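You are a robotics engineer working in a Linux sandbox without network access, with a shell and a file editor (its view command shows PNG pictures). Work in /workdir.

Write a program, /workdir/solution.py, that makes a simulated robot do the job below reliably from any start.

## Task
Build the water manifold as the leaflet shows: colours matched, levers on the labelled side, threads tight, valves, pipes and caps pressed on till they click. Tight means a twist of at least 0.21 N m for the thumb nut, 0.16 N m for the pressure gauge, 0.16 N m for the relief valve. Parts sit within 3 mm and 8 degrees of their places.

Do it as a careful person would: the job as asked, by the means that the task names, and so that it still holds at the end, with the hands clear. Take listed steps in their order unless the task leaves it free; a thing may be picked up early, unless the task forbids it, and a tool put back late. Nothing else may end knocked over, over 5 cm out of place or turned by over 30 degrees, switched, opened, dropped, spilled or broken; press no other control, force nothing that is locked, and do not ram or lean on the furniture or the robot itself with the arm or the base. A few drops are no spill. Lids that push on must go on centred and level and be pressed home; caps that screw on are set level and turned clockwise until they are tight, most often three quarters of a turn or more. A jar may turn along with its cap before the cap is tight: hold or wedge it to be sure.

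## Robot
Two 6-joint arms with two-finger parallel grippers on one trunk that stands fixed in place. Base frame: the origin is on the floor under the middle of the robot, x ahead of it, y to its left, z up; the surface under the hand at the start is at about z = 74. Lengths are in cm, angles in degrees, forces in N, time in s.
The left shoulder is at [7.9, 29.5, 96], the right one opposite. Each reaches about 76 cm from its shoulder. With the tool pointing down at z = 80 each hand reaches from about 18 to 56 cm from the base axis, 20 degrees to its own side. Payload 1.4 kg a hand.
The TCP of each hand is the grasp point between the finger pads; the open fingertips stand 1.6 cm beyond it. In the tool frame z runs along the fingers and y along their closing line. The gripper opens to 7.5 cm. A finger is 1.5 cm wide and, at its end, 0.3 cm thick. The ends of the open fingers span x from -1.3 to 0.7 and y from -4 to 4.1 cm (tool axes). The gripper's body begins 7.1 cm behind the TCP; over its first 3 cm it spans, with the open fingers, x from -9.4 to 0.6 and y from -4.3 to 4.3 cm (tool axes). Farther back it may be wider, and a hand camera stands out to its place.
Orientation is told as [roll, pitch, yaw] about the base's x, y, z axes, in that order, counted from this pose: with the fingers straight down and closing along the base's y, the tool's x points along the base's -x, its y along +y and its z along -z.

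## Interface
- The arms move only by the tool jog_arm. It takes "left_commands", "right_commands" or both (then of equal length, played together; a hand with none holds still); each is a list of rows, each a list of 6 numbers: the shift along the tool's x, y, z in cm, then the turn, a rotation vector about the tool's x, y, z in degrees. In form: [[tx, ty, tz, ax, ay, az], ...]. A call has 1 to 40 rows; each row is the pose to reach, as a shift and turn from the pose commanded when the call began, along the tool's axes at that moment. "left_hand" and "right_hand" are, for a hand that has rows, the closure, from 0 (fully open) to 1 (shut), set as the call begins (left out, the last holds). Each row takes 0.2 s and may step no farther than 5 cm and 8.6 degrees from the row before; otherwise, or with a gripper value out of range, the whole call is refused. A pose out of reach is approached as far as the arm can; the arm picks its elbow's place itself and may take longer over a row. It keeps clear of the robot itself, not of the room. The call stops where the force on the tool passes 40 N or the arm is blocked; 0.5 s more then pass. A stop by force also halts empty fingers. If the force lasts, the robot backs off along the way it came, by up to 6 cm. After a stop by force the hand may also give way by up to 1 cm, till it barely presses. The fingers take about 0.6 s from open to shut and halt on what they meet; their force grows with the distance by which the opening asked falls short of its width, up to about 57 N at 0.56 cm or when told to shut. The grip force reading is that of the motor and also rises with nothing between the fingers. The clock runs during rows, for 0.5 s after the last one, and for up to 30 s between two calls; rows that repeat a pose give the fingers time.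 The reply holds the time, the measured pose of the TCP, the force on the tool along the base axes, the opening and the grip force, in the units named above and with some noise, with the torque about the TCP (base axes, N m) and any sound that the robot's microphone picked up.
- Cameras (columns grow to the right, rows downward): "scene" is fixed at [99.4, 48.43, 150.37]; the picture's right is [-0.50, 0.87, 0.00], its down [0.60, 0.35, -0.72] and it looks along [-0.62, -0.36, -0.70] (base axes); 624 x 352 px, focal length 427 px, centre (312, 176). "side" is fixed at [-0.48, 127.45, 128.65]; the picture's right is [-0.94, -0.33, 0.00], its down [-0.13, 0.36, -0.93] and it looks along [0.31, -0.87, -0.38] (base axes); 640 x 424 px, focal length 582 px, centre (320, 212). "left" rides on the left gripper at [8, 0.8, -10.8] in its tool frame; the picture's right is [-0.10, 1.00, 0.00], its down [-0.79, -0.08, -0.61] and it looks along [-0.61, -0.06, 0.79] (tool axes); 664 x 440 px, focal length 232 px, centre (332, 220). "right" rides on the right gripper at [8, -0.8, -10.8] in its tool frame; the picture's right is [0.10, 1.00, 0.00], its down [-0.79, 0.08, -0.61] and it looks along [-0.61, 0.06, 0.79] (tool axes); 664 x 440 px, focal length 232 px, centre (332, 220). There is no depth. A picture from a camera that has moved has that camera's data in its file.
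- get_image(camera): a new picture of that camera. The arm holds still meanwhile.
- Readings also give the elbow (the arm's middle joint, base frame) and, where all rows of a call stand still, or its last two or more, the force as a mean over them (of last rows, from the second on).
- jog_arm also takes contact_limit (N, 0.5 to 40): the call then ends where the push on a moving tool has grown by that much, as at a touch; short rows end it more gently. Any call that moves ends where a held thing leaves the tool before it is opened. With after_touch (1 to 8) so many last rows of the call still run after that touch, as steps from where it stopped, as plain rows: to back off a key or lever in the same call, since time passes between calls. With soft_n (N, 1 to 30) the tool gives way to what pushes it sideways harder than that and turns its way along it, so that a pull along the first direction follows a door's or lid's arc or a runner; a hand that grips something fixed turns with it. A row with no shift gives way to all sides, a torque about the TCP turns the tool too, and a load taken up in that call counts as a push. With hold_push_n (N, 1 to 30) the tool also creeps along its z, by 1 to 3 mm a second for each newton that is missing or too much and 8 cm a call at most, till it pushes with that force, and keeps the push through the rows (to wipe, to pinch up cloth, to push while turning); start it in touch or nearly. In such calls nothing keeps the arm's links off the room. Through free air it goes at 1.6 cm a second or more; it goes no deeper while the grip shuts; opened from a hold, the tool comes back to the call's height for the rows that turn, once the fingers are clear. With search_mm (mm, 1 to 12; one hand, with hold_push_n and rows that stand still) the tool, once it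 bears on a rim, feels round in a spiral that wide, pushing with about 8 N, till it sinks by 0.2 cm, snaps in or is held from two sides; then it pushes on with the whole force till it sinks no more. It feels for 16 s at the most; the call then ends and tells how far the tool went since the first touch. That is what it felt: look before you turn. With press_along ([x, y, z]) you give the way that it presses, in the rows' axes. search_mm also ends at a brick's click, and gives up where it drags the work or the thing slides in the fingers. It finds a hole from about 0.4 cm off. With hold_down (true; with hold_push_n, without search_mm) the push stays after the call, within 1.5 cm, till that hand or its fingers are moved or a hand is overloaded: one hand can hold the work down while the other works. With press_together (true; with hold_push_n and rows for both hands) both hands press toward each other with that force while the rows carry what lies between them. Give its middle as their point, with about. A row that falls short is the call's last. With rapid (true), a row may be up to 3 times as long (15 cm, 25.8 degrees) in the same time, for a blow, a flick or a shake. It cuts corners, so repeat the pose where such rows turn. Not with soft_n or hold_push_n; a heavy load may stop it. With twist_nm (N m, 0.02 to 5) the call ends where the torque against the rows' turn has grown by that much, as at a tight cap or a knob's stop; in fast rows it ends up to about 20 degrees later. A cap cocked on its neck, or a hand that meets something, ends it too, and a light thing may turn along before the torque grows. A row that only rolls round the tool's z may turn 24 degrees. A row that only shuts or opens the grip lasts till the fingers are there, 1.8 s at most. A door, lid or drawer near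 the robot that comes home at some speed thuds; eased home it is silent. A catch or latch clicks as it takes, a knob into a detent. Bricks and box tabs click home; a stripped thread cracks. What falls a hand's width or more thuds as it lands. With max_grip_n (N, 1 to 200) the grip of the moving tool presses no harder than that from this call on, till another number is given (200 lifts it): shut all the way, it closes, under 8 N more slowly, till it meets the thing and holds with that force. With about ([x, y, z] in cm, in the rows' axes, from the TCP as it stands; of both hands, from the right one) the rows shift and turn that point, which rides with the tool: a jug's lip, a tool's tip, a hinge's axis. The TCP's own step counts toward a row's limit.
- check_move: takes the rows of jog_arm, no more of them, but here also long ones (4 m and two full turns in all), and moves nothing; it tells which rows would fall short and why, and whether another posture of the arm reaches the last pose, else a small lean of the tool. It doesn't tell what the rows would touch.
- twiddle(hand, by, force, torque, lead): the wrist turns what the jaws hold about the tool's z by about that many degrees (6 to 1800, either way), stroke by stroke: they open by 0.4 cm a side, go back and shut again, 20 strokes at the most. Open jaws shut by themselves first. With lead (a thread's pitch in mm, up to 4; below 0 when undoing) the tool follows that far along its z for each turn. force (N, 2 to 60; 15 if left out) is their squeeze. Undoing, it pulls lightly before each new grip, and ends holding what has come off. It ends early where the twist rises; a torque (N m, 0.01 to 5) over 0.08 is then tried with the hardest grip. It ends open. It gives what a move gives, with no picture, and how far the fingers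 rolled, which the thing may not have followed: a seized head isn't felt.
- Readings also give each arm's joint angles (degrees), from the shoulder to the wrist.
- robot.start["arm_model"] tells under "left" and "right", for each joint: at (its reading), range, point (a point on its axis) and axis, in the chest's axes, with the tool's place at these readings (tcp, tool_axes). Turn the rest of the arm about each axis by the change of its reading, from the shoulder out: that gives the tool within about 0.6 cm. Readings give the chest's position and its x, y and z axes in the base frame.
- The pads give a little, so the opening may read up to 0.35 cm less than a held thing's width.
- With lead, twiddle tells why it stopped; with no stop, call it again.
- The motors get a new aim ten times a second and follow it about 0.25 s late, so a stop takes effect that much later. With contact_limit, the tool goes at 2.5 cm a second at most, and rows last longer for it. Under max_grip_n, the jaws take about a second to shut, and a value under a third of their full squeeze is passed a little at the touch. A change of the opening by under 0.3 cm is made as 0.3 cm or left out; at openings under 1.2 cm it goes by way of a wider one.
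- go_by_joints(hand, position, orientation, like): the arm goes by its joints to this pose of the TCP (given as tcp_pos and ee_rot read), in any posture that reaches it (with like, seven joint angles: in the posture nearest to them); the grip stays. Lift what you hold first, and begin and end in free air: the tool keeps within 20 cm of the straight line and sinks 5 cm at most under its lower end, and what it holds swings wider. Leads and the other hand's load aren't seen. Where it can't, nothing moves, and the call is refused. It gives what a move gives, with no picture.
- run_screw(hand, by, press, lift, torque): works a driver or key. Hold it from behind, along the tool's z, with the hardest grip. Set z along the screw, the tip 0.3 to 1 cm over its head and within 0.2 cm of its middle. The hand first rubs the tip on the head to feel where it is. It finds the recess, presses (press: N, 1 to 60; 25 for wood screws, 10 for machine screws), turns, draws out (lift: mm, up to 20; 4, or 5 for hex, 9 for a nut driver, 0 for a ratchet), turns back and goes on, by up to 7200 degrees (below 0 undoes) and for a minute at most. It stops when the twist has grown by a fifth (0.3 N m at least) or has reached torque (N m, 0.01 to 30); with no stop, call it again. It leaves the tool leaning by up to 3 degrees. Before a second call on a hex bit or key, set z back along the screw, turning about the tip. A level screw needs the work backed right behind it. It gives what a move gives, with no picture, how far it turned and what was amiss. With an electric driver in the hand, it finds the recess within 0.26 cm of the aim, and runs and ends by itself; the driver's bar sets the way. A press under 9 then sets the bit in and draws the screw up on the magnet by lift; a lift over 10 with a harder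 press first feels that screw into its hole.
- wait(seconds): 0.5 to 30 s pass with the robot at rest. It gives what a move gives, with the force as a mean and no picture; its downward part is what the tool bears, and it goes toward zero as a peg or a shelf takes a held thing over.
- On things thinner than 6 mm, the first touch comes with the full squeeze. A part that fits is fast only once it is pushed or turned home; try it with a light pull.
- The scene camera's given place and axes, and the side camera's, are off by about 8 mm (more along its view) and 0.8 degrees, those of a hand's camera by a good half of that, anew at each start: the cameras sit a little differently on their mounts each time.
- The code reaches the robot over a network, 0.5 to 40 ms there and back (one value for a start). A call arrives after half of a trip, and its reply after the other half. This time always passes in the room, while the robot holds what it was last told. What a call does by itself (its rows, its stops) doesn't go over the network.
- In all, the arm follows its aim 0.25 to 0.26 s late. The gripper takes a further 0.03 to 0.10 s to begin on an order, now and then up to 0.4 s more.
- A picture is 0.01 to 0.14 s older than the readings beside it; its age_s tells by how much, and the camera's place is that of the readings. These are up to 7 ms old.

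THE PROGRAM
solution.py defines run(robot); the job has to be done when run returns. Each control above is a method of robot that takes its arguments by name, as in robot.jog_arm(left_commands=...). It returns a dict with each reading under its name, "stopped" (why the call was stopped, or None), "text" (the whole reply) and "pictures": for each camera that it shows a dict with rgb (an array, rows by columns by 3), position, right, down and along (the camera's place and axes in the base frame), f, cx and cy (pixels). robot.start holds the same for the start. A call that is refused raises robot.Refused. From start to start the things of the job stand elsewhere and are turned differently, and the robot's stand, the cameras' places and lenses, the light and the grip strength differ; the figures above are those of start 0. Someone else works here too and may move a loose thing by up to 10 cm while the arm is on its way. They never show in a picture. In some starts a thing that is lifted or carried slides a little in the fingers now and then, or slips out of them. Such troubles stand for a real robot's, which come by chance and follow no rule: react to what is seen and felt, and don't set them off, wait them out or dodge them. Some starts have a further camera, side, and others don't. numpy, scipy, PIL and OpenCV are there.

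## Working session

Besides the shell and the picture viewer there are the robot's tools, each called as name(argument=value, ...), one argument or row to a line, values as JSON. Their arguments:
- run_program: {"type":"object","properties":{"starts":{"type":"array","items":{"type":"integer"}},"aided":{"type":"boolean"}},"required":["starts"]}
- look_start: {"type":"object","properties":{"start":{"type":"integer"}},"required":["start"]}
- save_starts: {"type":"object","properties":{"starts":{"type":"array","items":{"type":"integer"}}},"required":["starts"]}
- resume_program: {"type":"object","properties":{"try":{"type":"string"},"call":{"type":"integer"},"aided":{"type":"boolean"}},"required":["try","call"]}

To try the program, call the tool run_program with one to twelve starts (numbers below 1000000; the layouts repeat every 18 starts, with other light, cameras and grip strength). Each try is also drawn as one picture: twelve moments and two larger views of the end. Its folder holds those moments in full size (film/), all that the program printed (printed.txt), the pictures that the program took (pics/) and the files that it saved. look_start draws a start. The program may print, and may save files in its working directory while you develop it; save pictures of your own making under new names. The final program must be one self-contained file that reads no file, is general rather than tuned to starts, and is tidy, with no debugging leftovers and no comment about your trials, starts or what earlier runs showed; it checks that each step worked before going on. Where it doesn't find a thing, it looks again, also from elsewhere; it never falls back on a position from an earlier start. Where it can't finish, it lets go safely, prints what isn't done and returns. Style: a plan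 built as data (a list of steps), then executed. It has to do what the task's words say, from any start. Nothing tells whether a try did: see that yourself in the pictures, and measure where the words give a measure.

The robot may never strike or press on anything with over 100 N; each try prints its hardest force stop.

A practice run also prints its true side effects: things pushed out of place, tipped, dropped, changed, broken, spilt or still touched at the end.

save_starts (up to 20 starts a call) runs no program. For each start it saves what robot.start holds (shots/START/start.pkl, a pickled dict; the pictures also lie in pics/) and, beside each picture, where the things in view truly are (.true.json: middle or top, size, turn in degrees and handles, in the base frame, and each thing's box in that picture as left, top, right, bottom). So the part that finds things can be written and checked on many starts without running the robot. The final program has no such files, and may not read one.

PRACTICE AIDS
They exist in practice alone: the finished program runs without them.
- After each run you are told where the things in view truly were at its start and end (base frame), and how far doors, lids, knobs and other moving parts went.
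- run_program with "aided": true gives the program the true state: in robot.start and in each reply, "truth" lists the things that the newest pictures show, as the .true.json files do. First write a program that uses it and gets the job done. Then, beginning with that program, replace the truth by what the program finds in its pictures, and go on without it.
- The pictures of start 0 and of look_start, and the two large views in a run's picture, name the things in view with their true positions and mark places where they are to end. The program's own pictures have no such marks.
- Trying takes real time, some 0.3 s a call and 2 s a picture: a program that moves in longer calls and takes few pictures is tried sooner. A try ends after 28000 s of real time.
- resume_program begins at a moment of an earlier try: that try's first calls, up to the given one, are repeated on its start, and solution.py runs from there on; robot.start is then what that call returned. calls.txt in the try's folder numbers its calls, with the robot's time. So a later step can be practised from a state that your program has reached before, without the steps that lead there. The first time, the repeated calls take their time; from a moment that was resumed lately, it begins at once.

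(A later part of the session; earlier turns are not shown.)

```bash
cd /workdir && cat src/00*.py src/10*.py src/20*.py src/25*.py 2>/dev/null
```

```text
"""Builds the water manifold with both arms.

Lengths are in cm, angles in radians unless a name says otherwise, poses are 4 x 4 matrices.
Each arm is calibrated against the mounting plate with its own hand camera; parts are found
and measured by fitting simple solid models to the pictures. The job itself is the list PLAN.
"""
import copy
import functools
import math
from dataclasses import dataclass

import cv2
import numpy as np
from scipy import ndimage
from scipy.spatial import ConvexHull
from scipy.spatial.transform import Rotation

X, Y, Z = np.eye(3)
DEG = math.pi / 180
TABLE = 74.0
TOOL_DOWN = np.diag([-1.0, 1.0, -1.0])
CROSS = np.cross(np.eye(3)[:, None], np.eye(3)).swapaxes(1, 2)


class Trouble(Exception):
    """A step did not work out."""


# ---------------------------------------------------------------- geometry

def unit(v):
    return v / (np.linalg.norm(v, axis=-1, keepdims=True) + 1e-12)


def size(v):
    return float(np.linalg.norm(v))


def dot(a, b):
    return (a * b).sum(-1)


def turn(rotvec):
    """The rotation matrices of one rotation vector or of an array of them."""
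    rotvec = np.asarray(rotvec, float)
    angle = np.linalg.norm(rotvec, axis=-1)[..., None, None]
    skew = np.tensordot(unit(rotvec), CROSS, 1)
    return np.eye(3) + np.sin(angle) * skew + (1 - np.cos(angle)) * skew @ skew


def about(axis, angles):
    return turn(np.asarray(angles, float)[..., None] * axis)


def rotvec_of(rotation):
    return Rotation.from_matrix(rotation).as_rotvec()


def wrap(angle):
    return (angle + math.pi) % (2 * math.pi) - math.pi


def angle_about(axis, a, b):
    return np.arctan2(dot(axis, np.cross(a, b)), dot(a, b) - dot(a, axis) * dot(b, axis))


def angle_between(a, b):
    return np.arctan2(np.linalg.norm(np.cross(a, b), axis=-1), dot(a, b))


def pose(position=(0, 0, 0), rotation=np.eye(3)):
    result = np.zeros(np.broadcast_shapes(np.shape(position)[:-1], rotation.shape[:-2]) + (4, 4))
    result[..., :3, :3], result[..., :3, 3], result[..., 3, 3] = rotation, position, 1
    return result


def turned(rotation, vector):
    return (rotation[..., :3, :3] @ np.asarray(vector, float)[..., None])[..., 0]


def inverse(frame):
    back = frame[..., :3, :3].swapaxes(-1, -2)
    return pose(-turned(back, frame[..., :3, 3]), back)


def apply(frame, points):
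    """Many points through one frame, or one point through many frames."""
    if frame.ndim == 2:
        return np.asarray(points, float) @ frame[:3, :3].T + frame[:3, 3]
    return turned(frame, points) + frame[..., :3, 3]


def swing(rotation, pivot):
    """The rigid motion that turns about a point."""
    return pose(pivot - turned(rotation, pivot), rotation)


def shifted(frame, shift):
    return pose(shift) @ frame


def nudged(frame, twist):
    """The frame turned about its own origin by twist[:3] and shifted by twist[3:], in outer axes."""
    return pose(frame[:3, 3] + twist[..., 3:], turn(twist[..., :3]) @ frame[:3, :3])


def twist_between(start, end):
    return np.r_[rotvec_of(end[:3, :3] @ start[:3, :3].T), end[:3, 3] - start[:3, 3]]


def heading(frame):
    return math.atan2(frame[1, 0], frame[0, 0])


def tool_pose(position, yaw=0.0, pitch=0.0, roll=0.0):
    """A pose of the tool; with all angles zero the fingers point down and close along y."""
    return pose(position, about(Z, yaw) @ about(Y, pitch) @ about(X, roll) @ TOOL_DOWN)


def combinations(*ranges):
    """Every combination of the ranges' values, as one flat array for each range."""
    return [values.ravel() for values in np.meshgrid(*ranges, indexing="ij")]


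# ---------------------------------------------------------------- solid models

COLOURS = 12
WOOD, BRASS, BLACK, RED, GREEN, BLUE, WHITE, GREY, BRIGHT, COPPER, YELLOW, SHINY = range(COLOURS)


class Solid:
    """A convex piece of a thing, in the thing's own axes."""

    def __init__(self, corners, colour):
        hull = ConvexHull(corners)
        self.corners, self.faces = hull.points[hull.vertices], hull.points[hull.simplices]
        self.planes = np.unique(hull.equations.round(6), axis=0)
        self.centre = self.corners.mean(0)
        self.reach = np.linalg.norm(self.corners - self.centre, axis=1).max()
        self.colour = colour

    def entry(self, origin, rays):
        """How far along each ray it enters the solid; infinite where it misses."""
        slope = rays @ self.planes[:, :3].T
        with np.errstate(divide="ignore", invalid="ignore"):
            meets = -(self.planes[:, :3] @ origin + self.planes[:, 3]) / slope
        near = np.where(slope < 0, meets, -np.inf).max(1)
        far = np.where(slope > 0, meets, np.inf).min(1)
        return np.where((near < far) & (near > 0), near, np.inf)

    def distance(self, points):
        """A lower bound of the distance to the solid, below zero inside."""
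        return (points @ self.planes[:, :3].T + self.planes[:, 3]).max(1)

    def skin(self, spacing):
        """Points that cover the surface, the corners first."""
        points = [self.corners]
        for face in self.faces:
            count = int(2 * np.ptp(face, axis=0).max() / spacing) + 1
            a, b = combinations(range(count + 1), range(count + 1))
            points.append(np.c_[a, b, count - a - b][a + b <= count] @ face / count)
        points = np.vstack(points)
        return points[np.unique(np.floor(points / spacing), axis=0, return_index=True)[1]]


def lathe(colour, *rings, sides=24, phase=0.0, at=None):
    """A solid of revolution about z from (diameter, height) rings; few sides give a prism."""
    angles = phase + np.arange(sides) * 2 * math.pi / sides
    grow = 2 / (1 + math.cos(math.pi / sides)) if sides > 8 else 1.0
    corners = np.vstack([np.c_[np.cos(angles) * grow * d / 2, np.sin(angles) * grow * d / 2, np.full(sides, z)]
                         for d, z in rings])
    return Solid(corners if at is None else apply(at, corners), colour)


def box(colour, xs, ys, zs):
    return Solid([(x, y, z) for x in xs for y in ys for z in zs], colour)


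def cast(bodies, origin, rays):
    """Distance and colour of what each ray meets first among (solids, pose) pairs."""
    depth, colour = np.full(len(rays), np.inf), np.full(len(rays), WOOD)
    for solids, frame in bodies:
        start, local = apply(inverse(frame), origin), rays @ frame[:3, :3]
        for solid in solids:
            towards = solid.centre - start
            near = np.flatnonzero(towards @ towards - (local @ towards) ** 2 < solid.reach ** 2)
            if len(near):
                meets = solid.entry(start, local[near])
                first = meets < depth[near]
                depth[near[first]], colour[near[first]] = meets[first], solid.colour
    return depth, colour


# ---------------------------------------------------------------- the things of the job and the hand

@dataclass
class Grip:
    """A place at which the fingers may take a part: their tips pass it by the depth.

    Turns are directions of the closing line in degrees, and the offset moves the place along it.
    """
    height: float
    width: float
    depth: float
    turns: tuple = (0,)
    offset: float = 0.0
    cost: float = 0.0
    lean: int = 110


@dataclass(eq=False)
class Kind:
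    """A sort of part. Its z axis points up once it is fitted, and its origin is the middle of its foot."""
    name: str
    solids: list
    grips: list = ()
    rests: list = ()
    keyed: bool = False

    def __post_init__(self):
        corners = np.vstack([solid.corners for solid in self.solids])
        self.height = corners[:, 2].max()
        self.middle = Z * self.height / 2
        self.reach = np.linalg.norm(corners - self.middle, axis=1).max()
        self.skin = np.vstack([solid.skin(max(0.6, self.reach / 20)) for solid in self.solids])
        rotations = [about(Y, tilt * DEG) @ about(Z, spin * DEG) for tilt, spin in [(0, 0), *self.rests]]
        self.rests = [pose(-turned(rotation, self.middle) * [1, 1, 0] - Z * (corners @ rotation[2]).min(), rotation)
                      for rotation in rotations]
        self.faces = {}

    def face(self, direction):
        """Points that stand for the part as seen along a direction, with their colours, and points just around it."""
        key = tuple(np.round(direction * 8).astype(int))
        if key not in self.faces:
            along = unit(np.array(key, float))
            axes = np.linalg.svd(along[None])[2][1:]
            cell = min(math.sqrt(ConvexHull(self.skin @ axes.T).volume / 90), 0.6)
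            ticks = cell * np.arange(-int(self.reach / cell) - 2, int(self.reach / cell) + 3)
            points = self.middle + np.c_[tuple(combinations(ticks, ticks))] @ axes
            eye = self.middle - 300 * along
            depth, colour = cast([(self.solids, np.eye(4))], eye, unit(points - eye))
            hit = np.isfinite(depth)
            apart, (rows, columns) = ndimage.distance_transform_edt(~hit.reshape(len(ticks), -1), return_indices=True)
            ring, nearest = (apart.ravel() > 1) & (apart.ravel() <= 2), (rows * len(ticks) + columns).ravel()
            points = eye + unit(points - eye) * depth[nearest, None]
            inner, ring = hit & (colour != SHINY), np.flatnonzero(ring & (colour[nearest] != SHINY))[::2]
            points[inner] -= 0.08 * unit((points[inner] - self.middle) @ axes.T @ axes)
            self.faces[key] = (np.vstack([points[inner], points[ring]]), np.r_[colour[inner], colour[nearest[ring]]],
                               inner.sum(), inner.sum() * cell ** 2)
        return self.faces[key]


PLATE_LENGTH, PLATE_WIDTH, PLATE_TOP, STUD_TOP, STUD_SPAN = 33.5, 8.86, 0.8, 5.5, 15.21
TAB, BAR_TOP, PORT_TOP, STUB_TOP, STUB_SPAN = 0.42, 2.8, 4.3, 4.0, 11.28
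PORTS = np.array([1.5, 0.5, -0.5, -1.5]) * 4.505
LABELLED = {"blue": BLUE, "red": RED, "white": WHITE, "green": GREEN}

PLATE = [box(GREY, (-PLATE_WIDTH / 2, PLATE_WIDTH / 2), (-PLATE_LENGTH / 2, PLATE_LENGTH / 2),
             (PLATE_TOP - 0.1, PLATE_TOP))]
STUDS = [lathe(SHINY, (0.78, PLATE_TOP), (0.78, STUD_TOP), sides=12, at=pose(Y * y)) for y in (STUD_SPAN, -STUD_SPAN)]
INLET = pose((0, 11.3, 1.3), about(Y, -90 * DEG))

BAR = Kind("manifold bar", [
    box(SHINY, (-1.24, 1.24), (-12.85, 12.85), (0, BAR_TOP - 0.05)),
    box(BRIGHT, (-1.25, 1.25), (-12.86, 12.86), (BAR_TOP - 0.05, BAR_TOP)),
    box(SHINY, (-1.24, 1.24), (-16.59, 16.59), (0, TAB - 0.03)),
    *[box(BRIGHT, (-1.25, 1.25), (12.86 * k, 16.6 * k), (TAB - 0.03, TAB)) for k in (1, -1)],
    lathe(BRASS, (2.15, 1.25), (2.15, 2.1), sides=6, phase=30 * DEG, at=INLET),
    lathe(BRASS, (1.72, 2.1), (1.72, 3.68), (1.52, 3.78), at=INLET),
    *[lathe(BRASS, (1.08, BAR_TOP), (1.08, STUB_TOP - 0.08), (0.92, STUB_TOP), at=pose(Y * y))
      for y in (STUB_SPAN, -STUB_SPAN)],
    *[lathe(COPPER, (1.47, BAR_TOP), (1.47, PORT_TOP - 0.08), (1.31, PORT_TOP), at=pose(Y * y)) for y in PORTS]],
    [Grip(3.7, 5.97, 0.65, (0, 180), lean=30)], keyed=True)
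SPACER = Kind("spacer sleeve", [lathe(BLACK, (2.17, 0), (2.17, 2.2))], [Grip(1.3, 2.17, 0.7)], [(90, 0)])
NUT = Kind("thumb nut", [lathe(BRASS, (2.76, 0.58), (2.76, 1.6), sides=12), lathe(BRASS, (1.6, 0), (1.6, 0.58))],
           [Grip(1.1, 2.72, 0.55, lean=40)], [(180, 0)])
GAUGE = Kind("pressure gauge", [
    lathe(BLACK, (4.25, 2.4), (4.55, 2.55), (4.55, 4.1), (4.35, 4.4), sides=32),
    lathe(BRIGHT, (4.07, 4.3), (4.07, 4.42), sides=32),
    lathe(BRASS, (2.08, 0), (2.08, 2.4), sides=6)], [Grip(3.4, 4.55, 0.9)], [(180, 0), (60, 0)])
RELIEF = Kind("relief valve", [
    lathe(BRASS, (2.08, 0), (2.08, 1.5), sides=6),
    lathe(BRASS, (2.19, 1.5), (2.19, 3.8)),
    lathe(YELLOW, (2.75, 3.8), (2.75, 5.28), (2.16, 5.58))], [Grip(4.5, 2.75, 0.8)], [(83.6, 0)])
CAP = Kind("test cap", [lathe(BLACK, (2.66, 0), (2.66, 1.84), (2.0, 2.2))], [Grip(1.1, 2.66, 0.65)],
           [(90, 0), (180, 0)])
VALVES = {name: Kind(f"{name} lever valve", [
    lathe(BRASS, (2.34, 0), (2.34, 5.0)),
    box(colour, (-2.25, -1.65), (-0.57, 0.57), (1.39, 4.5))],
    [Grip(3.8, 2.34, 0.9, (0, 180)), Grip(3.6, 3.42, 0.8, (90, 270), -0.54, 0.3),
     Grip(3.2, 3.49, 0.7, (74, 106, 254, 286), -0.57, 0.6)], [(90, 74), (90, -74)], keyed=True)
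    for name, colour in LABELLED.items()}
PIPES = {name: Kind(f"{name} pipe", [
    lathe(colour, (1.55, 0), (1.55, 5.0)),
    lathe(BRASS, (2.26, 5.0), (2.26, 5.55), sides=6),
    lathe(BRASS, (1.8, 5.55), (1.8, 6.8), (1.6, 6.9))], [Grip(6.2, 1.8, 0.5), Grip(3.6, 1.55, 0.45)], [(88, 30)])
    for name, colour in LABELLED.items()}
STOCK = {BAR: 1, SPACER: 2, NUT: 2, GAUGE: 1, RELIEF: 1, CAP: 4,
         **{kind: 1 for kind in [*VALVES.values(), *PIPES.values()]}}

TRAY_LENGTH, TRAY_WIDTH, TRAY_FLOOR, TRAY_RIM = 28.0, 25.0, 0.4, 1.25
TRAY = [box(WOOD, (-14, 14), (-12.5, 12.5), (0, TRAY_FLOOR)),
        *[box(WOOD, (13.6 * k, 14 * k), (-12.5, 12.5), (0, TRAY_RIM)) for k in (1, -1)],
        *[box(WOOD, (-14, 14), (12.1 * k, 12.5 * k), (0, TRAY_RIM)) for k in (1, -1)]]
PEG_ROWS = {1: [(8.0, 2.83, 1.25), (8.0, 8.5, 1.25), (-0.9, 6.0, 0.7), (-8.5, 6.0, 0.7)],
            -1: [(8.5, 2.8, 1.0), (8.5, 8.4, 1.0), (-8.0, 5.1, 1.0)]}
PEGS = {side: [lathe(WOOD, (width, 0), (width, TRAY_RIM), sides=10, at=pose((x, y * k, 0)))
               for x, y, width in rows for k in (1, -1)] for side, rows in PEG_ROWS.items()}
TRUNK = [box(BLACK, (-8, 16.3), (-42.5, 42.5), (78, 85.9)), box(BLACK, (-8, 1), (-4, 4), (85, 150)),
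         *[lathe(BLACK, (11, 85), (11, 102), sides=10, at=pose((6, y, 0))) for y in (30, -30)]]

OPEN, FINGERTIP, PAD_MIDDLE = 7.5, 1.62, -0.25
FINGER_CUTS = [(FINGERTIP, -0.56, 0.25, 0.25), (-1.12, -2.98, 0.75, 0.4), (-3.8, -6.0, 1.85, 0.8),
               (-5.2, -9.4, 2.5, 1.2), (-6.4, -9.4, 3.0, 1.5)]
FINGER = [Solid([corner for z, back, front_y, back_y in cuts
                 for corner in [(0.55, 0, z), (0.55, front_y, z), (back, 0, z), (back, back_y, z)]], BLACK)
          for cuts in zip(FINGER_CUTS, FINGER_CUTS[1:])]
PALM = [box(BLACK, (-9.4, 0.7), (-4.8, 4.8), (-9.0, -6.4))]
MIRROR = np.diag([1.0, -1.0, 1.0, 1.0])


def hand_bodies(width):
    """The fingers and the gripper's body in the tool's axes."""
    return [(FINGER, pose(Y * width / 2)), (FINGER, MIRROR @ pose(Y * width / 2)), (PALM, np.eye(4))]


def balls(points, radius):
    return np.c_[points, np.full(len(points), radius)]


FINGER_BALLS = np.vstack([balls(solid.skin(spacing), radius) for solid, spacing, radius
                          in zip(FINGER, (0.5, 0.8, 1.2, 1.2), (0.0, 0.15, 0.3, 0.3))])
BODY_BALLS = np.vstack([balls(PALM[0].skin(1.6), 0.5), balls([(-4.4, 0, z) for z in (-11, -14, -17)], 3.8),
                        balls([(x, 0, -11.7) for x in (0, 2, 4, 6)], 1.5), balls([(8.7, 0, -11.6)], 2.7)])


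def hand_balls(width):
    """Balls that cover the hand, as rows of place and radius in the tool's axes."""
    finger = FINGER_BALLS + [0, width / 2, 0, 0]
    return np.vstack([finger, finger * [1, -1, 1, 1], BODY_BALLS])
```

```bash
cd /workdir && cat src/27*.py src/30*.py src/35*.py
```

```text
# Each colour is a mixture of Gaussians over log red, log green/red and log blue/red, all relative to the table's
# wood. A row holds the colour, a weight, the mean and the lower triangle of the covariance's square root.
SHADES = [
    (WOOD, 0.01, -0.47, -0.04, -0.09, 0.213, 0.005, 0.030, 0.000, 0.037, 0.054),
    (WOOD, 0.06, -0.41, -0.04, -0.09, 0.202, 0.008, 0.029, 0.009, 0.037, 0.054),
    (WOOD, 0.93, 0.07, 0.00, 0.01, 0.163, 0.009, 0.025, 0.021, 0.020, 0.045),
    (BRASS, 0.01, -1.04, -0.27, -0.56, 0.268, 0.005, 0.064, -0.148, 0.072, 0.146),
    (BRASS, 0.34, -0.27, -0.22, -0.84, 0.145, 0.006, 0.041, -0.002, 0.073, 0.094),
    (BRASS, 0.03, -0.52, -0.15, -0.51, 0.266, 0.067, 0.071, 0.157, 0.133, 0.111),
    (BRASS, 0.54, 0.02, -0.06, -0.46, 0.226, 0.033, 0.036, 0.076, 0.062, 0.073),
    (BRASS, 0.09, 0.38, 0.14, 0.12, 0.121, 0.014, 0.064, 0.018, 0.168, 0.120),
    (BLACK, 0.02, -1.75, 0.16, 0.44, 0.217, -0.010, 0.044, -0.027, 0.048, 0.055),
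    (BLACK, 0.40, -1.10, 0.06, 0.21, 0.202, 0.002, 0.039, 0.000, 0.054, 0.058),
    (BLACK, 0.59, -0.73, 0.14, 0.40, 0.229, 0.014, 0.029, 0.033, 0.026, 0.046),
    (RED, 0.19, -0.03, -0.31, -0.28, 0.252, 0.192, 0.204, 0.215, 0.209, 0.072),
    (RED, 0.81, 0.17, -0.65, -0.51, 0.161, 0.023, 0.108, 0.043, 0.142, 0.054),
    (GREEN, 0.59, -0.95, 0.53, 0.25, 0.181, -0.020, 0.104, -0.026, 0.097, 0.058),
    (GREEN, 0.41, -0.39, 0.48, 0.39, 0.280, -0.173, 0.152, -0.110, 0.130, 0.062),
    (BLUE, 0.86, -0.96, 0.39, 1.04, 0.230, 0.008, 0.090, 0.008, 0.137, 0.051),
    (BLUE, 0.14, -0.75, 0.21, 0.72, 0.284, -0.013, 0.072, -0.031, 0.128, 0.061),
    (WHITE, 0.31, -0.16, 0.09, 0.24, 0.202, 0.010, 0.028, 0.024, 0.033, 0.048),
    (WHITE, 0.69, 0.00, 0.11, 0.29, 0.236, 0.027, 0.030, 0.062, 0.038, 0.048),
    (GREY, 1.00, -0.31, 0.22, 0.55, 0.153, 0.000, 0.023, 0.003, 0.011, 0.038),
    (BRIGHT, 0.15, -0.31, 0.13, 0.36, 0.231, -0.009, 0.036, -0.019, 0.043, 0.049),
    (BRIGHT, 0.85, 0.24, 0.17, 0.45, 0.214, 0.020, 0.032, 0.038, 0.035, 0.047),
    (COPPER, 0.13, -0.29, -0.13, -0.08, 0.292, 0.067, 0.074, 0.120, 0.138, 0.063),
    (COPPER, 0.73, -0.07, -0.23, -0.34, 0.282, 0.048, 0.053, 0.082, 0.101, 0.062),
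    (COPPER, 0.14, 0.37, 0.12, 0.28, 0.122, 0.020, 0.100, 0.028, 0.187, 0.070),
    (YELLOW, 0.16, 0.02, -0.09, -1.12, 0.185, 0.016, 0.029, -0.071, 0.025, 0.132),
    (YELLOW, 0.84, 0.31, -0.03, -0.78, 0.140, 0.018, 0.033, 0.099, 0.148, 0.199),
]


# ---------------------------------------------------------------- pictures

class Palette:
    """Tells colours apart in one camera's pictures, with the wooden table as the reference."""

    LEVELS = 56
    STEPS = np.round(np.sqrt(np.arange(256) / 255) * (LEVELS - 1)).astype(np.int32)

    def __init__(self, wood):
        self.wood = unit(wood)
        values = 255 * np.linspace(0, 1, self.LEVELS) ** 2
        logs = np.log(np.c_[tuple(combinations(values, values, values))] + 6) - np.log(wood + 6)
        logs[:, 1:] -= logs[:, :1]
        density = np.zeros((COLOURS, len(logs)))
        for colour, weight, *numbers in SHADES:
            root = np.zeros((3, 3))
            root[np.tril_indices(3)] = numbers[3:]
            apart = (logs - numbers[:3]) @ np.linalg.inv(root).T
            density[colour] += weight / root.diagonal().prod() * (1 + dot(apart, apart) / 12) ** -7.5
        density[WOOD] *= 4
        second, first = np.sort(density, axis=0)[-2:]
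        rival = np.where(density == first, second, first)
        self.table = np.round(255 * density / (density + 0.3 * rival + 0.02)).astype(np.uint8)
        self.table[SHINY] = 128

    def index(self, rgb):
        steps = self.STEPS[cv2.GaussianBlur(rgb, (0, 0), 0.6)]
        return (steps[..., 0] * self.LEVELS + steps[..., 1]) * self.LEVELS + steps[..., 2]


class Shot:
    """A hand camera's picture with the pose from which it was taken."""

    def __init__(self, picture, camera, palette, hand=(), told=None):
        self.rgb = np.ascontiguousarray(picture["rgb"], np.uint8)
        self.focal, self.centre = picture["f"], np.array([picture["cx"], picture["cy"]])
        self.extent = np.array(self.rgb.shape[1::-1])
        self.camera, self.palette, self.hand, self.told = camera, palette, list(hand), told
        self.shades = palette.index(self.rgb) if palette else None
        self.open = cv2.erode(1 - self.cover(self.fingers()), np.ones((5, 5)), borderValue=0)

    def odds(self, colour):
        """For each pixel, from 0 to 1, how well it goes with a colour."""
        return self.palette.table[colour][self.shades] / np.float32(255)

    def odds_at(self, colours, pixels):
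        columns, rows = self.cells(pixels)
        return self.palette.table[colours, self.shades[rows, columns]] / np.float32(255)

    def cells(self, pixels):
        return (np.clip(pixels[..., k], 0, self.extent[k] - 1).astype(np.int32) for k in (0, 1))

    def shows(self, points, mask=None):
        """Which points lie in the picture, clear of the hand."""
        columns, rows = self.cells(self.project(points))
        ahead = (points - self.origin) @ self.camera[:3, 2] > 2
        return ahead & ((self.open if mask is None else mask)[rows, columns] > 0)

    def cover(self, bodies):
        """The picture's pixels that some (solids, pose) pairs would fill."""
        mask = np.zeros(self.rgb.shape[:2], np.uint8)
        for solids, frame in bodies:
            for solid in solids:
                corners = apply(frame, solid.corners)
                if ((corners - self.origin) @ self.camera[:3, 2]).max() > 1:
                    hull = cv2.convexHull(np.round(4 * self.project(corners) - 2).astype(np.int32))
                    cv2.fillConvexPoly(mask, hull, 1, shift=2)
        return mask

    @property
    def origin(self):
        return self.camera[:3, 3]

    def fingers(self):
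        return [(solids, self.camera @ frame) for solids, frame in self.hand]

    def project(self, points):
        local = (np.asarray(points) - self.origin) @ self.camera[:3, :3]
        return self.centre + self.focal * local[..., :2] / np.maximum(local[..., 2:], 0.5)

    def rays(self, pixels):
        flat = (np.asarray(pixels, float) - self.centre) / self.focal
        return unit(np.concatenate([flat, np.ones(flat.shape[:-1] + (1,))], -1) @ self.camera[:3, :3].T)

    def at_height(self, pixels, height):
        rays = self.rays(pixels)
        return self.origin + rays * (height - self.origin[2]) / np.minimum(rays[..., 2:], -1e-3)

    def inside(self, pixels, border=2):
        return ((pixels > border) & (pixels < self.extent - border)).all(-1)

    @staticmethod
    def sample(image, pixels):
        """The image's values at a two-dimensional array of pixels."""
        grid = (pixels - 0.5).astype(np.float32)
        return cv2.remap(image.astype(np.float32, copy=False), grid, None, cv2.INTER_LINEAR, borderMode=cv2.BORDER_REPLICATE)


def wood_colour(shots):
    """The usual colour of the table before the robot."""
    points = np.c_[tuple(combinations(np.arange(24, 52, 0.5), np.arange(-45, 45, 0.5), [TABLE]))]
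    rgb = np.vstack([shot.sample(shot.rgb, shot.project(points[shot.shows(points)])[None])[0] for shot in shots])
    return np.median(rgb[rgb[:, 0] >= min(1.3, np.median(rgb[:, 0] / (rgb[:, 2] + 1))) * rgb[:, 2]], 0)


def outline(shot, solids, frame, others, spacing):
    """Points on a thing's visible colour edges: place on the thing, pixel, normal, colours inside and outside."""
    points, normals = [], []
    for solid in solids:
        corners = apply(frame, solid.corners)
        hull = cv2.convexHull(shot.project(corners).astype(np.float32), returnPoints=False)[:, 0]
        ring = corners[np.r_[hull, hull[0]]]
        steps = np.diff(shot.project(ring), axis=0)
        run = np.r_[0, np.cumsum(np.linalg.norm(steps, axis=1))]
        along = np.arange(spacing / 2, min(run[-1], 3000), spacing)
        side = np.searchsorted(run, along) - 1
        share = (along - run[side]) / (run[side + 1] - run[side])
        points.append(ring[side] + share[:, None] * (ring[side + 1] - ring[side]))
        normals.append(unit(steps[side] @ [[0, -1], [1, 0]]))
    points, normals = np.vstack(points), np.vstack(normals)
    pixels = shot.project(points)
    keep = shot.inside(pixels, 4) & ((points - shot.origin) @ shot.camera[:3, 2] > 2)
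    points, pixels, normals = points[keep], pixels[keep], normals[keep]
    count = len(points)
    rays = shot.rays(np.vstack([pixels - 0.4 * normals, pixels + 0.8 * normals, pixels + 3 * normals,
                                pixels - 3 * normals]))
    own_depth, own = cast([(solids, frame)], shot.origin, rays[:2 * count])
    other_depth, other = cast(others, shot.origin, rays)
    distance = np.linalg.norm(points - shot.origin, axis=1)
    outer = np.where(own_depth[count:] < other_depth[count:2 * count], own[count:], other[count:2 * count])
    keep = (own_depth[:count] < distance + 0.3) & (own_depth[count:] > distance - 0.3) & (outer != own[:count])
    keep &= own[:count] != SHINY
    keep &= (other_depth.reshape(4, -1) > distance).all(0) & (own_depth[:count] > distance - 1.5)
    return apply(inverse(frame), points[keep]), pixels[keep], normals[keep], own[:count][keep], outer[keep]


def find_edges(shot, pixels, normals, inner, outer, reach):
    """How far along each normal the picture turns from the inner colour to the outer; NaN where it does not."""
    offsets = np.arange(-reach - 3, reach + 3.01, 0.5)
    lines = pixels[:, None] + offsets[None, :, None] * normals[:, None]
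    rows = np.arange(len(pixels))
    rgb = ndimage.gaussian_filter1d(shot.sample(shot.rgb, lines), 1.2, axis=1)
    chance = ndimage.uniform_filter1d(shot.odds_at(inner[:, None], lines), 4, axis=1)
    fits = np.roll(chance, 4, 1) * (1 - np.roll(chance, -3, 1))
    step = np.roll(rgb, -4, 1) - np.roll(rgb, 4, 1)
    step[inner == GREY] = shot.palette.wood * shot.palette.wood.sum() - 1  # blind to the plate's dark, warm sides
    slope = np.maximum((np.gradient(rgb, axis=1) * unit(step)).sum(-1), 0)
    peaks = (slope >= np.roll(slope, 1, 1)) & (slope > np.roll(slope, -1, 1)) & (abs(offsets) <= reach)
    score = peaks * fits * np.minimum(slope / (0.03 * rgb.max(-1) + 2), 1.5) * shot.inside(lines, 3)
    best = (score * (1 - 0.4 * (offsets / reach) ** 2)).argmax(1).clip(1, len(offsets) - 2)
    before, peak, after = slope[rows, best - 1], slope[rows, best], slope[rows, best + 1]
    found = offsets[best] + 0.25 * (before - after) / np.minimum(before - 2 * peak + after, -1e-6)
    return np.where(score[rows, best] > 0.12, found, np.nan)


@dataclass
class Fit:
    frame: np.ndarray
    information: np.ndarray
    hits: int
    total: int

    @property
    def share(self):
        return self.hits / max(self.total, 1)


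def refine(shots, solids, frame, spread, others=(), reaches=(6, 4, 2.5, 1.5), spacing=2.0):
    """Fits a thing's pose to its edges. The spread is the covariance of the twist from the given pose."""
    prior, stiffness = frame, np.linalg.inv(spread + 1e-10 * np.eye(6))
    information, hits, total = np.zeros((6, 6)), 0, 0
    for reach in reaches:
        marks, total = [], 0
        for shot in shots:
            points, pixels, normals, inner, outer = outline(shot, solids, frame, [*others, *shot.fingers()], spacing)
            total += len(points)
            if len(points):
                offsets = find_edges(shot, pixels, normals, inner, outer, reach)
                good = np.isfinite(offsets)
                marks.append((shot, points[good], (pixels + offsets[:, None] * normals)[good], normals[good]))
        if sum(len(mark[1]) for mark in marks) < 8:
            return Fit(frame, np.zeros((6, 6)), 0, total)
        for scale in max(reach / 4, 0.4) * np.array([3, 1.5, 1, 1]):
            misses, slopes = map(np.concatenate, zip(*(edge_misses(frame, *mark) for mark in marks)))
            weights = 1 / (1 + (misses / scale) ** 2) ** 2 / scale ** 2 * min(spacing / 6, 1)
            information = slopes.T @ (slopes * weights[:, None])
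            pull = slopes.T @ (weights * misses) + stiffness @ twist_between(frame, prior)
            frame = nudged(frame, np.linalg.solve(information + stiffness, pull))
        hits = int((abs(misses) < 0.8).sum())
    return Fit(frame, information, hits, total)


def edge_misses(frame, shot, points, pixels, normals):
    """How far the found edges lie from the model's, in pixels, and how a twist of the thing changes that."""
    world = apply(frame, points)
    local = (world - shot.origin) @ shot.camera[:3, :3]
    flat = local[:, :2] / local[:, 2:]
    push = shot.focal / local[:, 2:] * np.c_[normals, -(normals * flat).sum(1)] @ shot.camera[:3, :3].T
    misses = ((pixels - shot.centre - shot.focal * flat) * normals).sum(1)
    return misses, np.c_[np.cross(world - frame[:3, 3], push), push]


def carried(covariance, start, end):
    """A twist's covariance about one point, told about another."""
    change = np.eye(6)
    change[3:, :3] = np.cross(np.eye(3), end - start).T
    return change @ covariance @ change.T


def spreads(tilt, spin, across, up):
    return np.diag([tilt * DEG, tilt * DEG, spin * DEG, across, across, up]) ** 2


# ---------------------------------------------------------------- finding parts

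def lattice(step, count):
    """Level shifts on a square grid, the shortest first."""
    shifts = np.c_[tuple(combinations(*[step * np.arange(-count, count + 1)] * 2, [0]))]
    return shifts[np.argsort(dot(shifts, shifts))]


def likeness(shot, kind, frame, mask, shifts=np.zeros((1, 3))):
    """How much a picture looks like a part at a pose, for each of some shifts of it.

    Gives the agreement (1 at best), the share of the part that is in view, and its area in square cm.
    """
    centre = apply(frame, kind.middle) + shifts.mean(0)
    points, colours, count, area = kind.face(unit(centre - shot.origin) @ frame[:3, :3])
    local = ((apply(frame, points) - shot.origin) @ shot.camera[:3, :3]).astype(np.float32)
    local = local + (shifts @ shot.camera[:3, :3]).astype(np.float32)[:, None]
    columns, rows = shot.cells(shot.centre + shot.focal * local[..., :2] / np.maximum(local[..., 2:], 0.5))
    shown = mask[rows, columns]
    odds = shot.palette.table[colours, shot.shades[rows, columns]] * shown / np.float32(255)
    seen, spill = shown[:, :count].mean(1), odds[:, count:].sum(1) / (shown[:, count:].sum(1) + 1)
    return 2 * odds[:, :count].mean(1) - seen * (1 + spill * (0.6 + spill)), seen, area


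def best_shots(shots, point, count=3):
    """The few pictures that show a place best."""
    near = point + np.array([[0, 0, 0], [2, 0, 0], [-2, 0, 0], [0, 2, 0], [0, -2, 0], [0, 0, 2]])
    seen = [shot for shot in shots if shot.shows(near).sum() >= 4]
    return sorted(seen, key=lambda shot: size(point - shot.origin) ** 2 / max(shot.origin[2] - point[2], 1)
                  + 5 * (~shot.shows(near)).sum())[:count]


def postures(kind):
    """The ways in which a part may rest on a floor, each with its middle over the origin."""
    count = 90 if kind is BAR else 16
    for rest in kind.rests:
        level = abs(rest[2, 2]) > 0.99
        for yaw in np.arange(1 if level and not kind.keyed else count) * 2 * math.pi / count:
            yield pose(rotation=about(Z, yaw)) @ rest


def polish(shot, kind, frame, mask):
    """Slides and turns a part on its floor till the picture fits best."""
    level = abs(frame[2, 2]) > 0.99 and not kind.keyed
    for step in (0.25, 0.12):
        shifts = lattice(step, 2)
        turns = [0] if level else step / kind.reach * np.array([0, -1, 1, -2, 2])
        frames = [swing(about(Z, yaw), apply(frame, kind.middle)) @ frame for yaw in turns]
        scores = np.array([likeness(shot, kind, each, mask, shifts)[0] for each in frames])
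        best, shift = np.unravel_index(scores.argmax(), scores.shape)
        frame = shifted(frames[best], shifts[shift])
    return frame


class Sighting:
    """A part as it may be seen in some pictures. Each picture's pose is a little off, so each has its own frame."""

    def __init__(self, kind, frame, shot, shots, masks, slack):
        self.kind, self.frames = kind, {shot: polish(shot, kind, frame, masks[shot])}
        frame, shifts = self.frames[shot], lattice(slack / 4, 4)
        for other in best_shots(shots, apply(frame, kind.middle)):
            if other is not shot:
                scores = likeness(other, kind, frame, masks[other], shifts)[0] - 0.15 * dot(shifts, shifts)
                self.frames[other] = shifted(frame, shifts[scores.argmax()])
        self.part, self.edges = Part(kind, frame), None
        self.weigh(masks)

    def weigh(self, masks):
        agreement, seen, area = np.array([np.hstack(likeness(shot, self.kind, frame, masks[shot]))
                                          for shot, frame in self.frames.items()]).T
        self.share = agreement.sum() / max(seen.sum(), 0.8, 0.5 * len(seen))
        self.worth = max(self.share, 0) * area.mean() * (1 if self.edges is None else 0.2 + 0.8 * self.edges)
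        self.worth *= 1 if self.part.frame[2, 2] > 0.9 else 0.9 if self.kind.height > 4.5 else 0.7

    def trace(self, masks, others):
        """Fits the part to its edges in each picture and notes how many of them are where they should be."""
        fits = {shot: refine([shot], self.kind.solids, frame, rest_spread(self.kind, frame, up=0.2), others, (3, 1.5))
                for shot, frame in self.frames.items()}
        self.edges = sum(fit.hits for fit in fits.values()) / (1 + sum(fit.total for fit in fits.values()))
        self.frames = {shot: fit.frame for shot, fit in fits.items()}
        self.part.frame = self.frames[best_shots(self.frames, self.part.centre)[0] if len(fits) > 1 else next(iter(fits))]
        self.weigh(masks)


def proposals(shots, kind, places, masks, slack):
    """Likely sightings of a part with its middle over some of these places."""
    found, frames = [], list(postures(kind))
    tiles = np.unique(np.floor(places[:, :2] / 6), axis=0, return_inverse=True)[1].ravel()
    for tile in np.unique(tiles):
        shifts = places[tiles == tile]
        for shot in best_shots(shots, shifts.mean(0) + Z, 2):
            scores = np.array([likeness(shot, kind, frame, masks[shot], shifts)[0] for frame in frames])
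            for _ in range(4):
                best, shift = np.unravel_index(scores.argmax(), scores.shape)
                if scores[best, shift] < 0.1:
                    break
                found.append(Sighting(kind, shifted(frames[best], shifts[shift]), shot, shots, masks, slack))
                alike = np.array([frame[:3, 2] @ frames[best][:3, 2] > 0.5 and (frame[:3, 0] @ frames[best][:3, 0] > 0.3
                                                                               or not kind.keyed) for frame in frames])
                scores[np.ix_(alike, np.linalg.norm(shifts - shifts[shift], axis=1) < 1.8)] = -1
    return found


def hints(shots, masks, colour, places):
    """Which places of a level grid have this colour somewhere above them."""
    best = 0
    for height in (1.0, 2.2, 3.6):
        points = places + Z * height
        shown = np.array([shot.shows(points, masks[shot]) & (np.linalg.norm(points - shot.origin, axis=-1) < 45)
                          for shot in shots])
        odds = np.array([shot.odds_at(colour, shot.project(points)) for shot in shots])
        best = np.maximum(best, (odds * shown).sum(0) / np.maximum(shown.sum(0), 1))
    return best > 0.35


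def overlap(first, second):
    """Whether two parts' solids run deep into each other."""
    if size(first.centre - second.centre) > first.kind.reach + second.kind.reach:
        return False
    for a, b in ((first, second), (second, first)):
        points = apply(inverse(b.frame) @ a.frame, np.vstack([a.kind.skin, a.kind.middle]))
        if min(solid.distance(points).min() for solid in b.kind.solids) < -0.55:
            return True
    return False


def find_parts(shots, scene, wanted, around, span, known, slack=1.0):
    """Looks for loose parts within a span of a point. Wanted counts the kinds; known parts are left out."""
    cell = 0.45
    places = np.stack(np.meshgrid(*(around[k] + np.arange(-span[k], span[k], cell) for k in (0, 1)), [0],
                                  indexing="ij"), -1)[:, :, 0]
    places[..., 2] = scene.floor(places)
    others = [part.body for part in known] + scene.leaflet + [(TRUNK, shifted(scene.trunk, 0.8 * X))]
    masks = {shot: shot.open * (1 - shot.cover(others)) for shot in shots}
    colours = {kind: {solid.colour for solid in kind.solids} - {SHINY} for kind in wanted}
    apart = {colour: cell * ndimage.distance_transform_edt(~hints(shots, masks, colour, places))
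             for colour in set().union(*colours.values())}
    candidates = []
    for kind in wanted:
        distances = np.sort([apart[colour] for colour in colours[kind]], axis=0)
        near = (distances[0] < 0.5) & (distances[:2].max(0) < kind.reach - 0.3)
        if kind is BAR:
            near = (apart[BRIGHT] < 0.4) & (apart[COPPER] < 5)
        candidates += proposals(shots, kind, places[near], masks, slack)
    found = []
    while candidates := [each for each in candidates if each.share > 0.25]:
        best = max(candidates, key=lambda each: each.worth)
        part = best.part
        if sum(each.kind is part.kind for each in found) >= wanted[part.kind] or any(
                overlap(part, other) for other in [*known, *found]):
            candidates.remove(best)
            continue
        if best.edges is None:
            best.trace(masks, [each.body for each in [*known, *found]])
            continue
        candidates.remove(best)
        part.share, part.edges = best.share, best.edges
        for shot in shots:
            masks[shot] = masks[shot] * (1 - shot.cover([(part.kind.solids, best.frames.get(shot, part.frame))]))
        for each in candidates:
            if size(each.part.centre - part.centre) < each.kind.reach + part.kind.reach + 4:
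                each.weigh(masks)
        found.append(part)
    return found


def track(shots, scene, part, slack=1.2):
    """Corrects a resting part's pose by close pictures. Gives whether it is there, or None if it is out of view."""
    kind, others = part.kind, scene.bodies(part)
    nearer = [other.body for other in scene.parts if other is not part
              and size(other.centre - shots[-1].origin) < size(part.centre - shots[-1].origin) - 1]
    mask, shifts = shots[-1].open * (1 - shots[-1].cover(nearer)), lattice(slack / 5, 5)
    agreement, seen, _ = likeness(shots[-1], kind, part.frame, mask, shifts)
    if seen[0] < 0.5:
        return None
    frame = shifted(part.frame, shifts[(agreement - 0.1 * dot(shifts, shifts)).argmax()])
    frame = polish(shots[-1], kind, frame, mask)
    fit = refine(shots, kind.solids, frame, rest_spread(kind, frame, up=0.3), others, (5, 3, 2, 1.5))
    agreement, seen, _ = likeness(shots[-1], kind, fit.frame, mask)
    part.share, part.edges = agreement[0] / max(seen[0], 0.5), fit.share
    if agreement[0] < 0.2 * seen[0] or fit.share < 0.35:
        return False
    part.frame = fit.frame
    return True


def rest_spread(kind, frame, across=0.4, up=0.12):
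    """How far a resting part may be from a rough pose."""
    upright = abs(frame[2, 2]) > 0.99
    spin = 2 if kind is BAR else 12
    spread = spreads(0.3, 0.01 if upright and not kind.keyed else spin, across, up)
    return carried(spread, apply(frame, kind.middle), frame[:3, 3])
```

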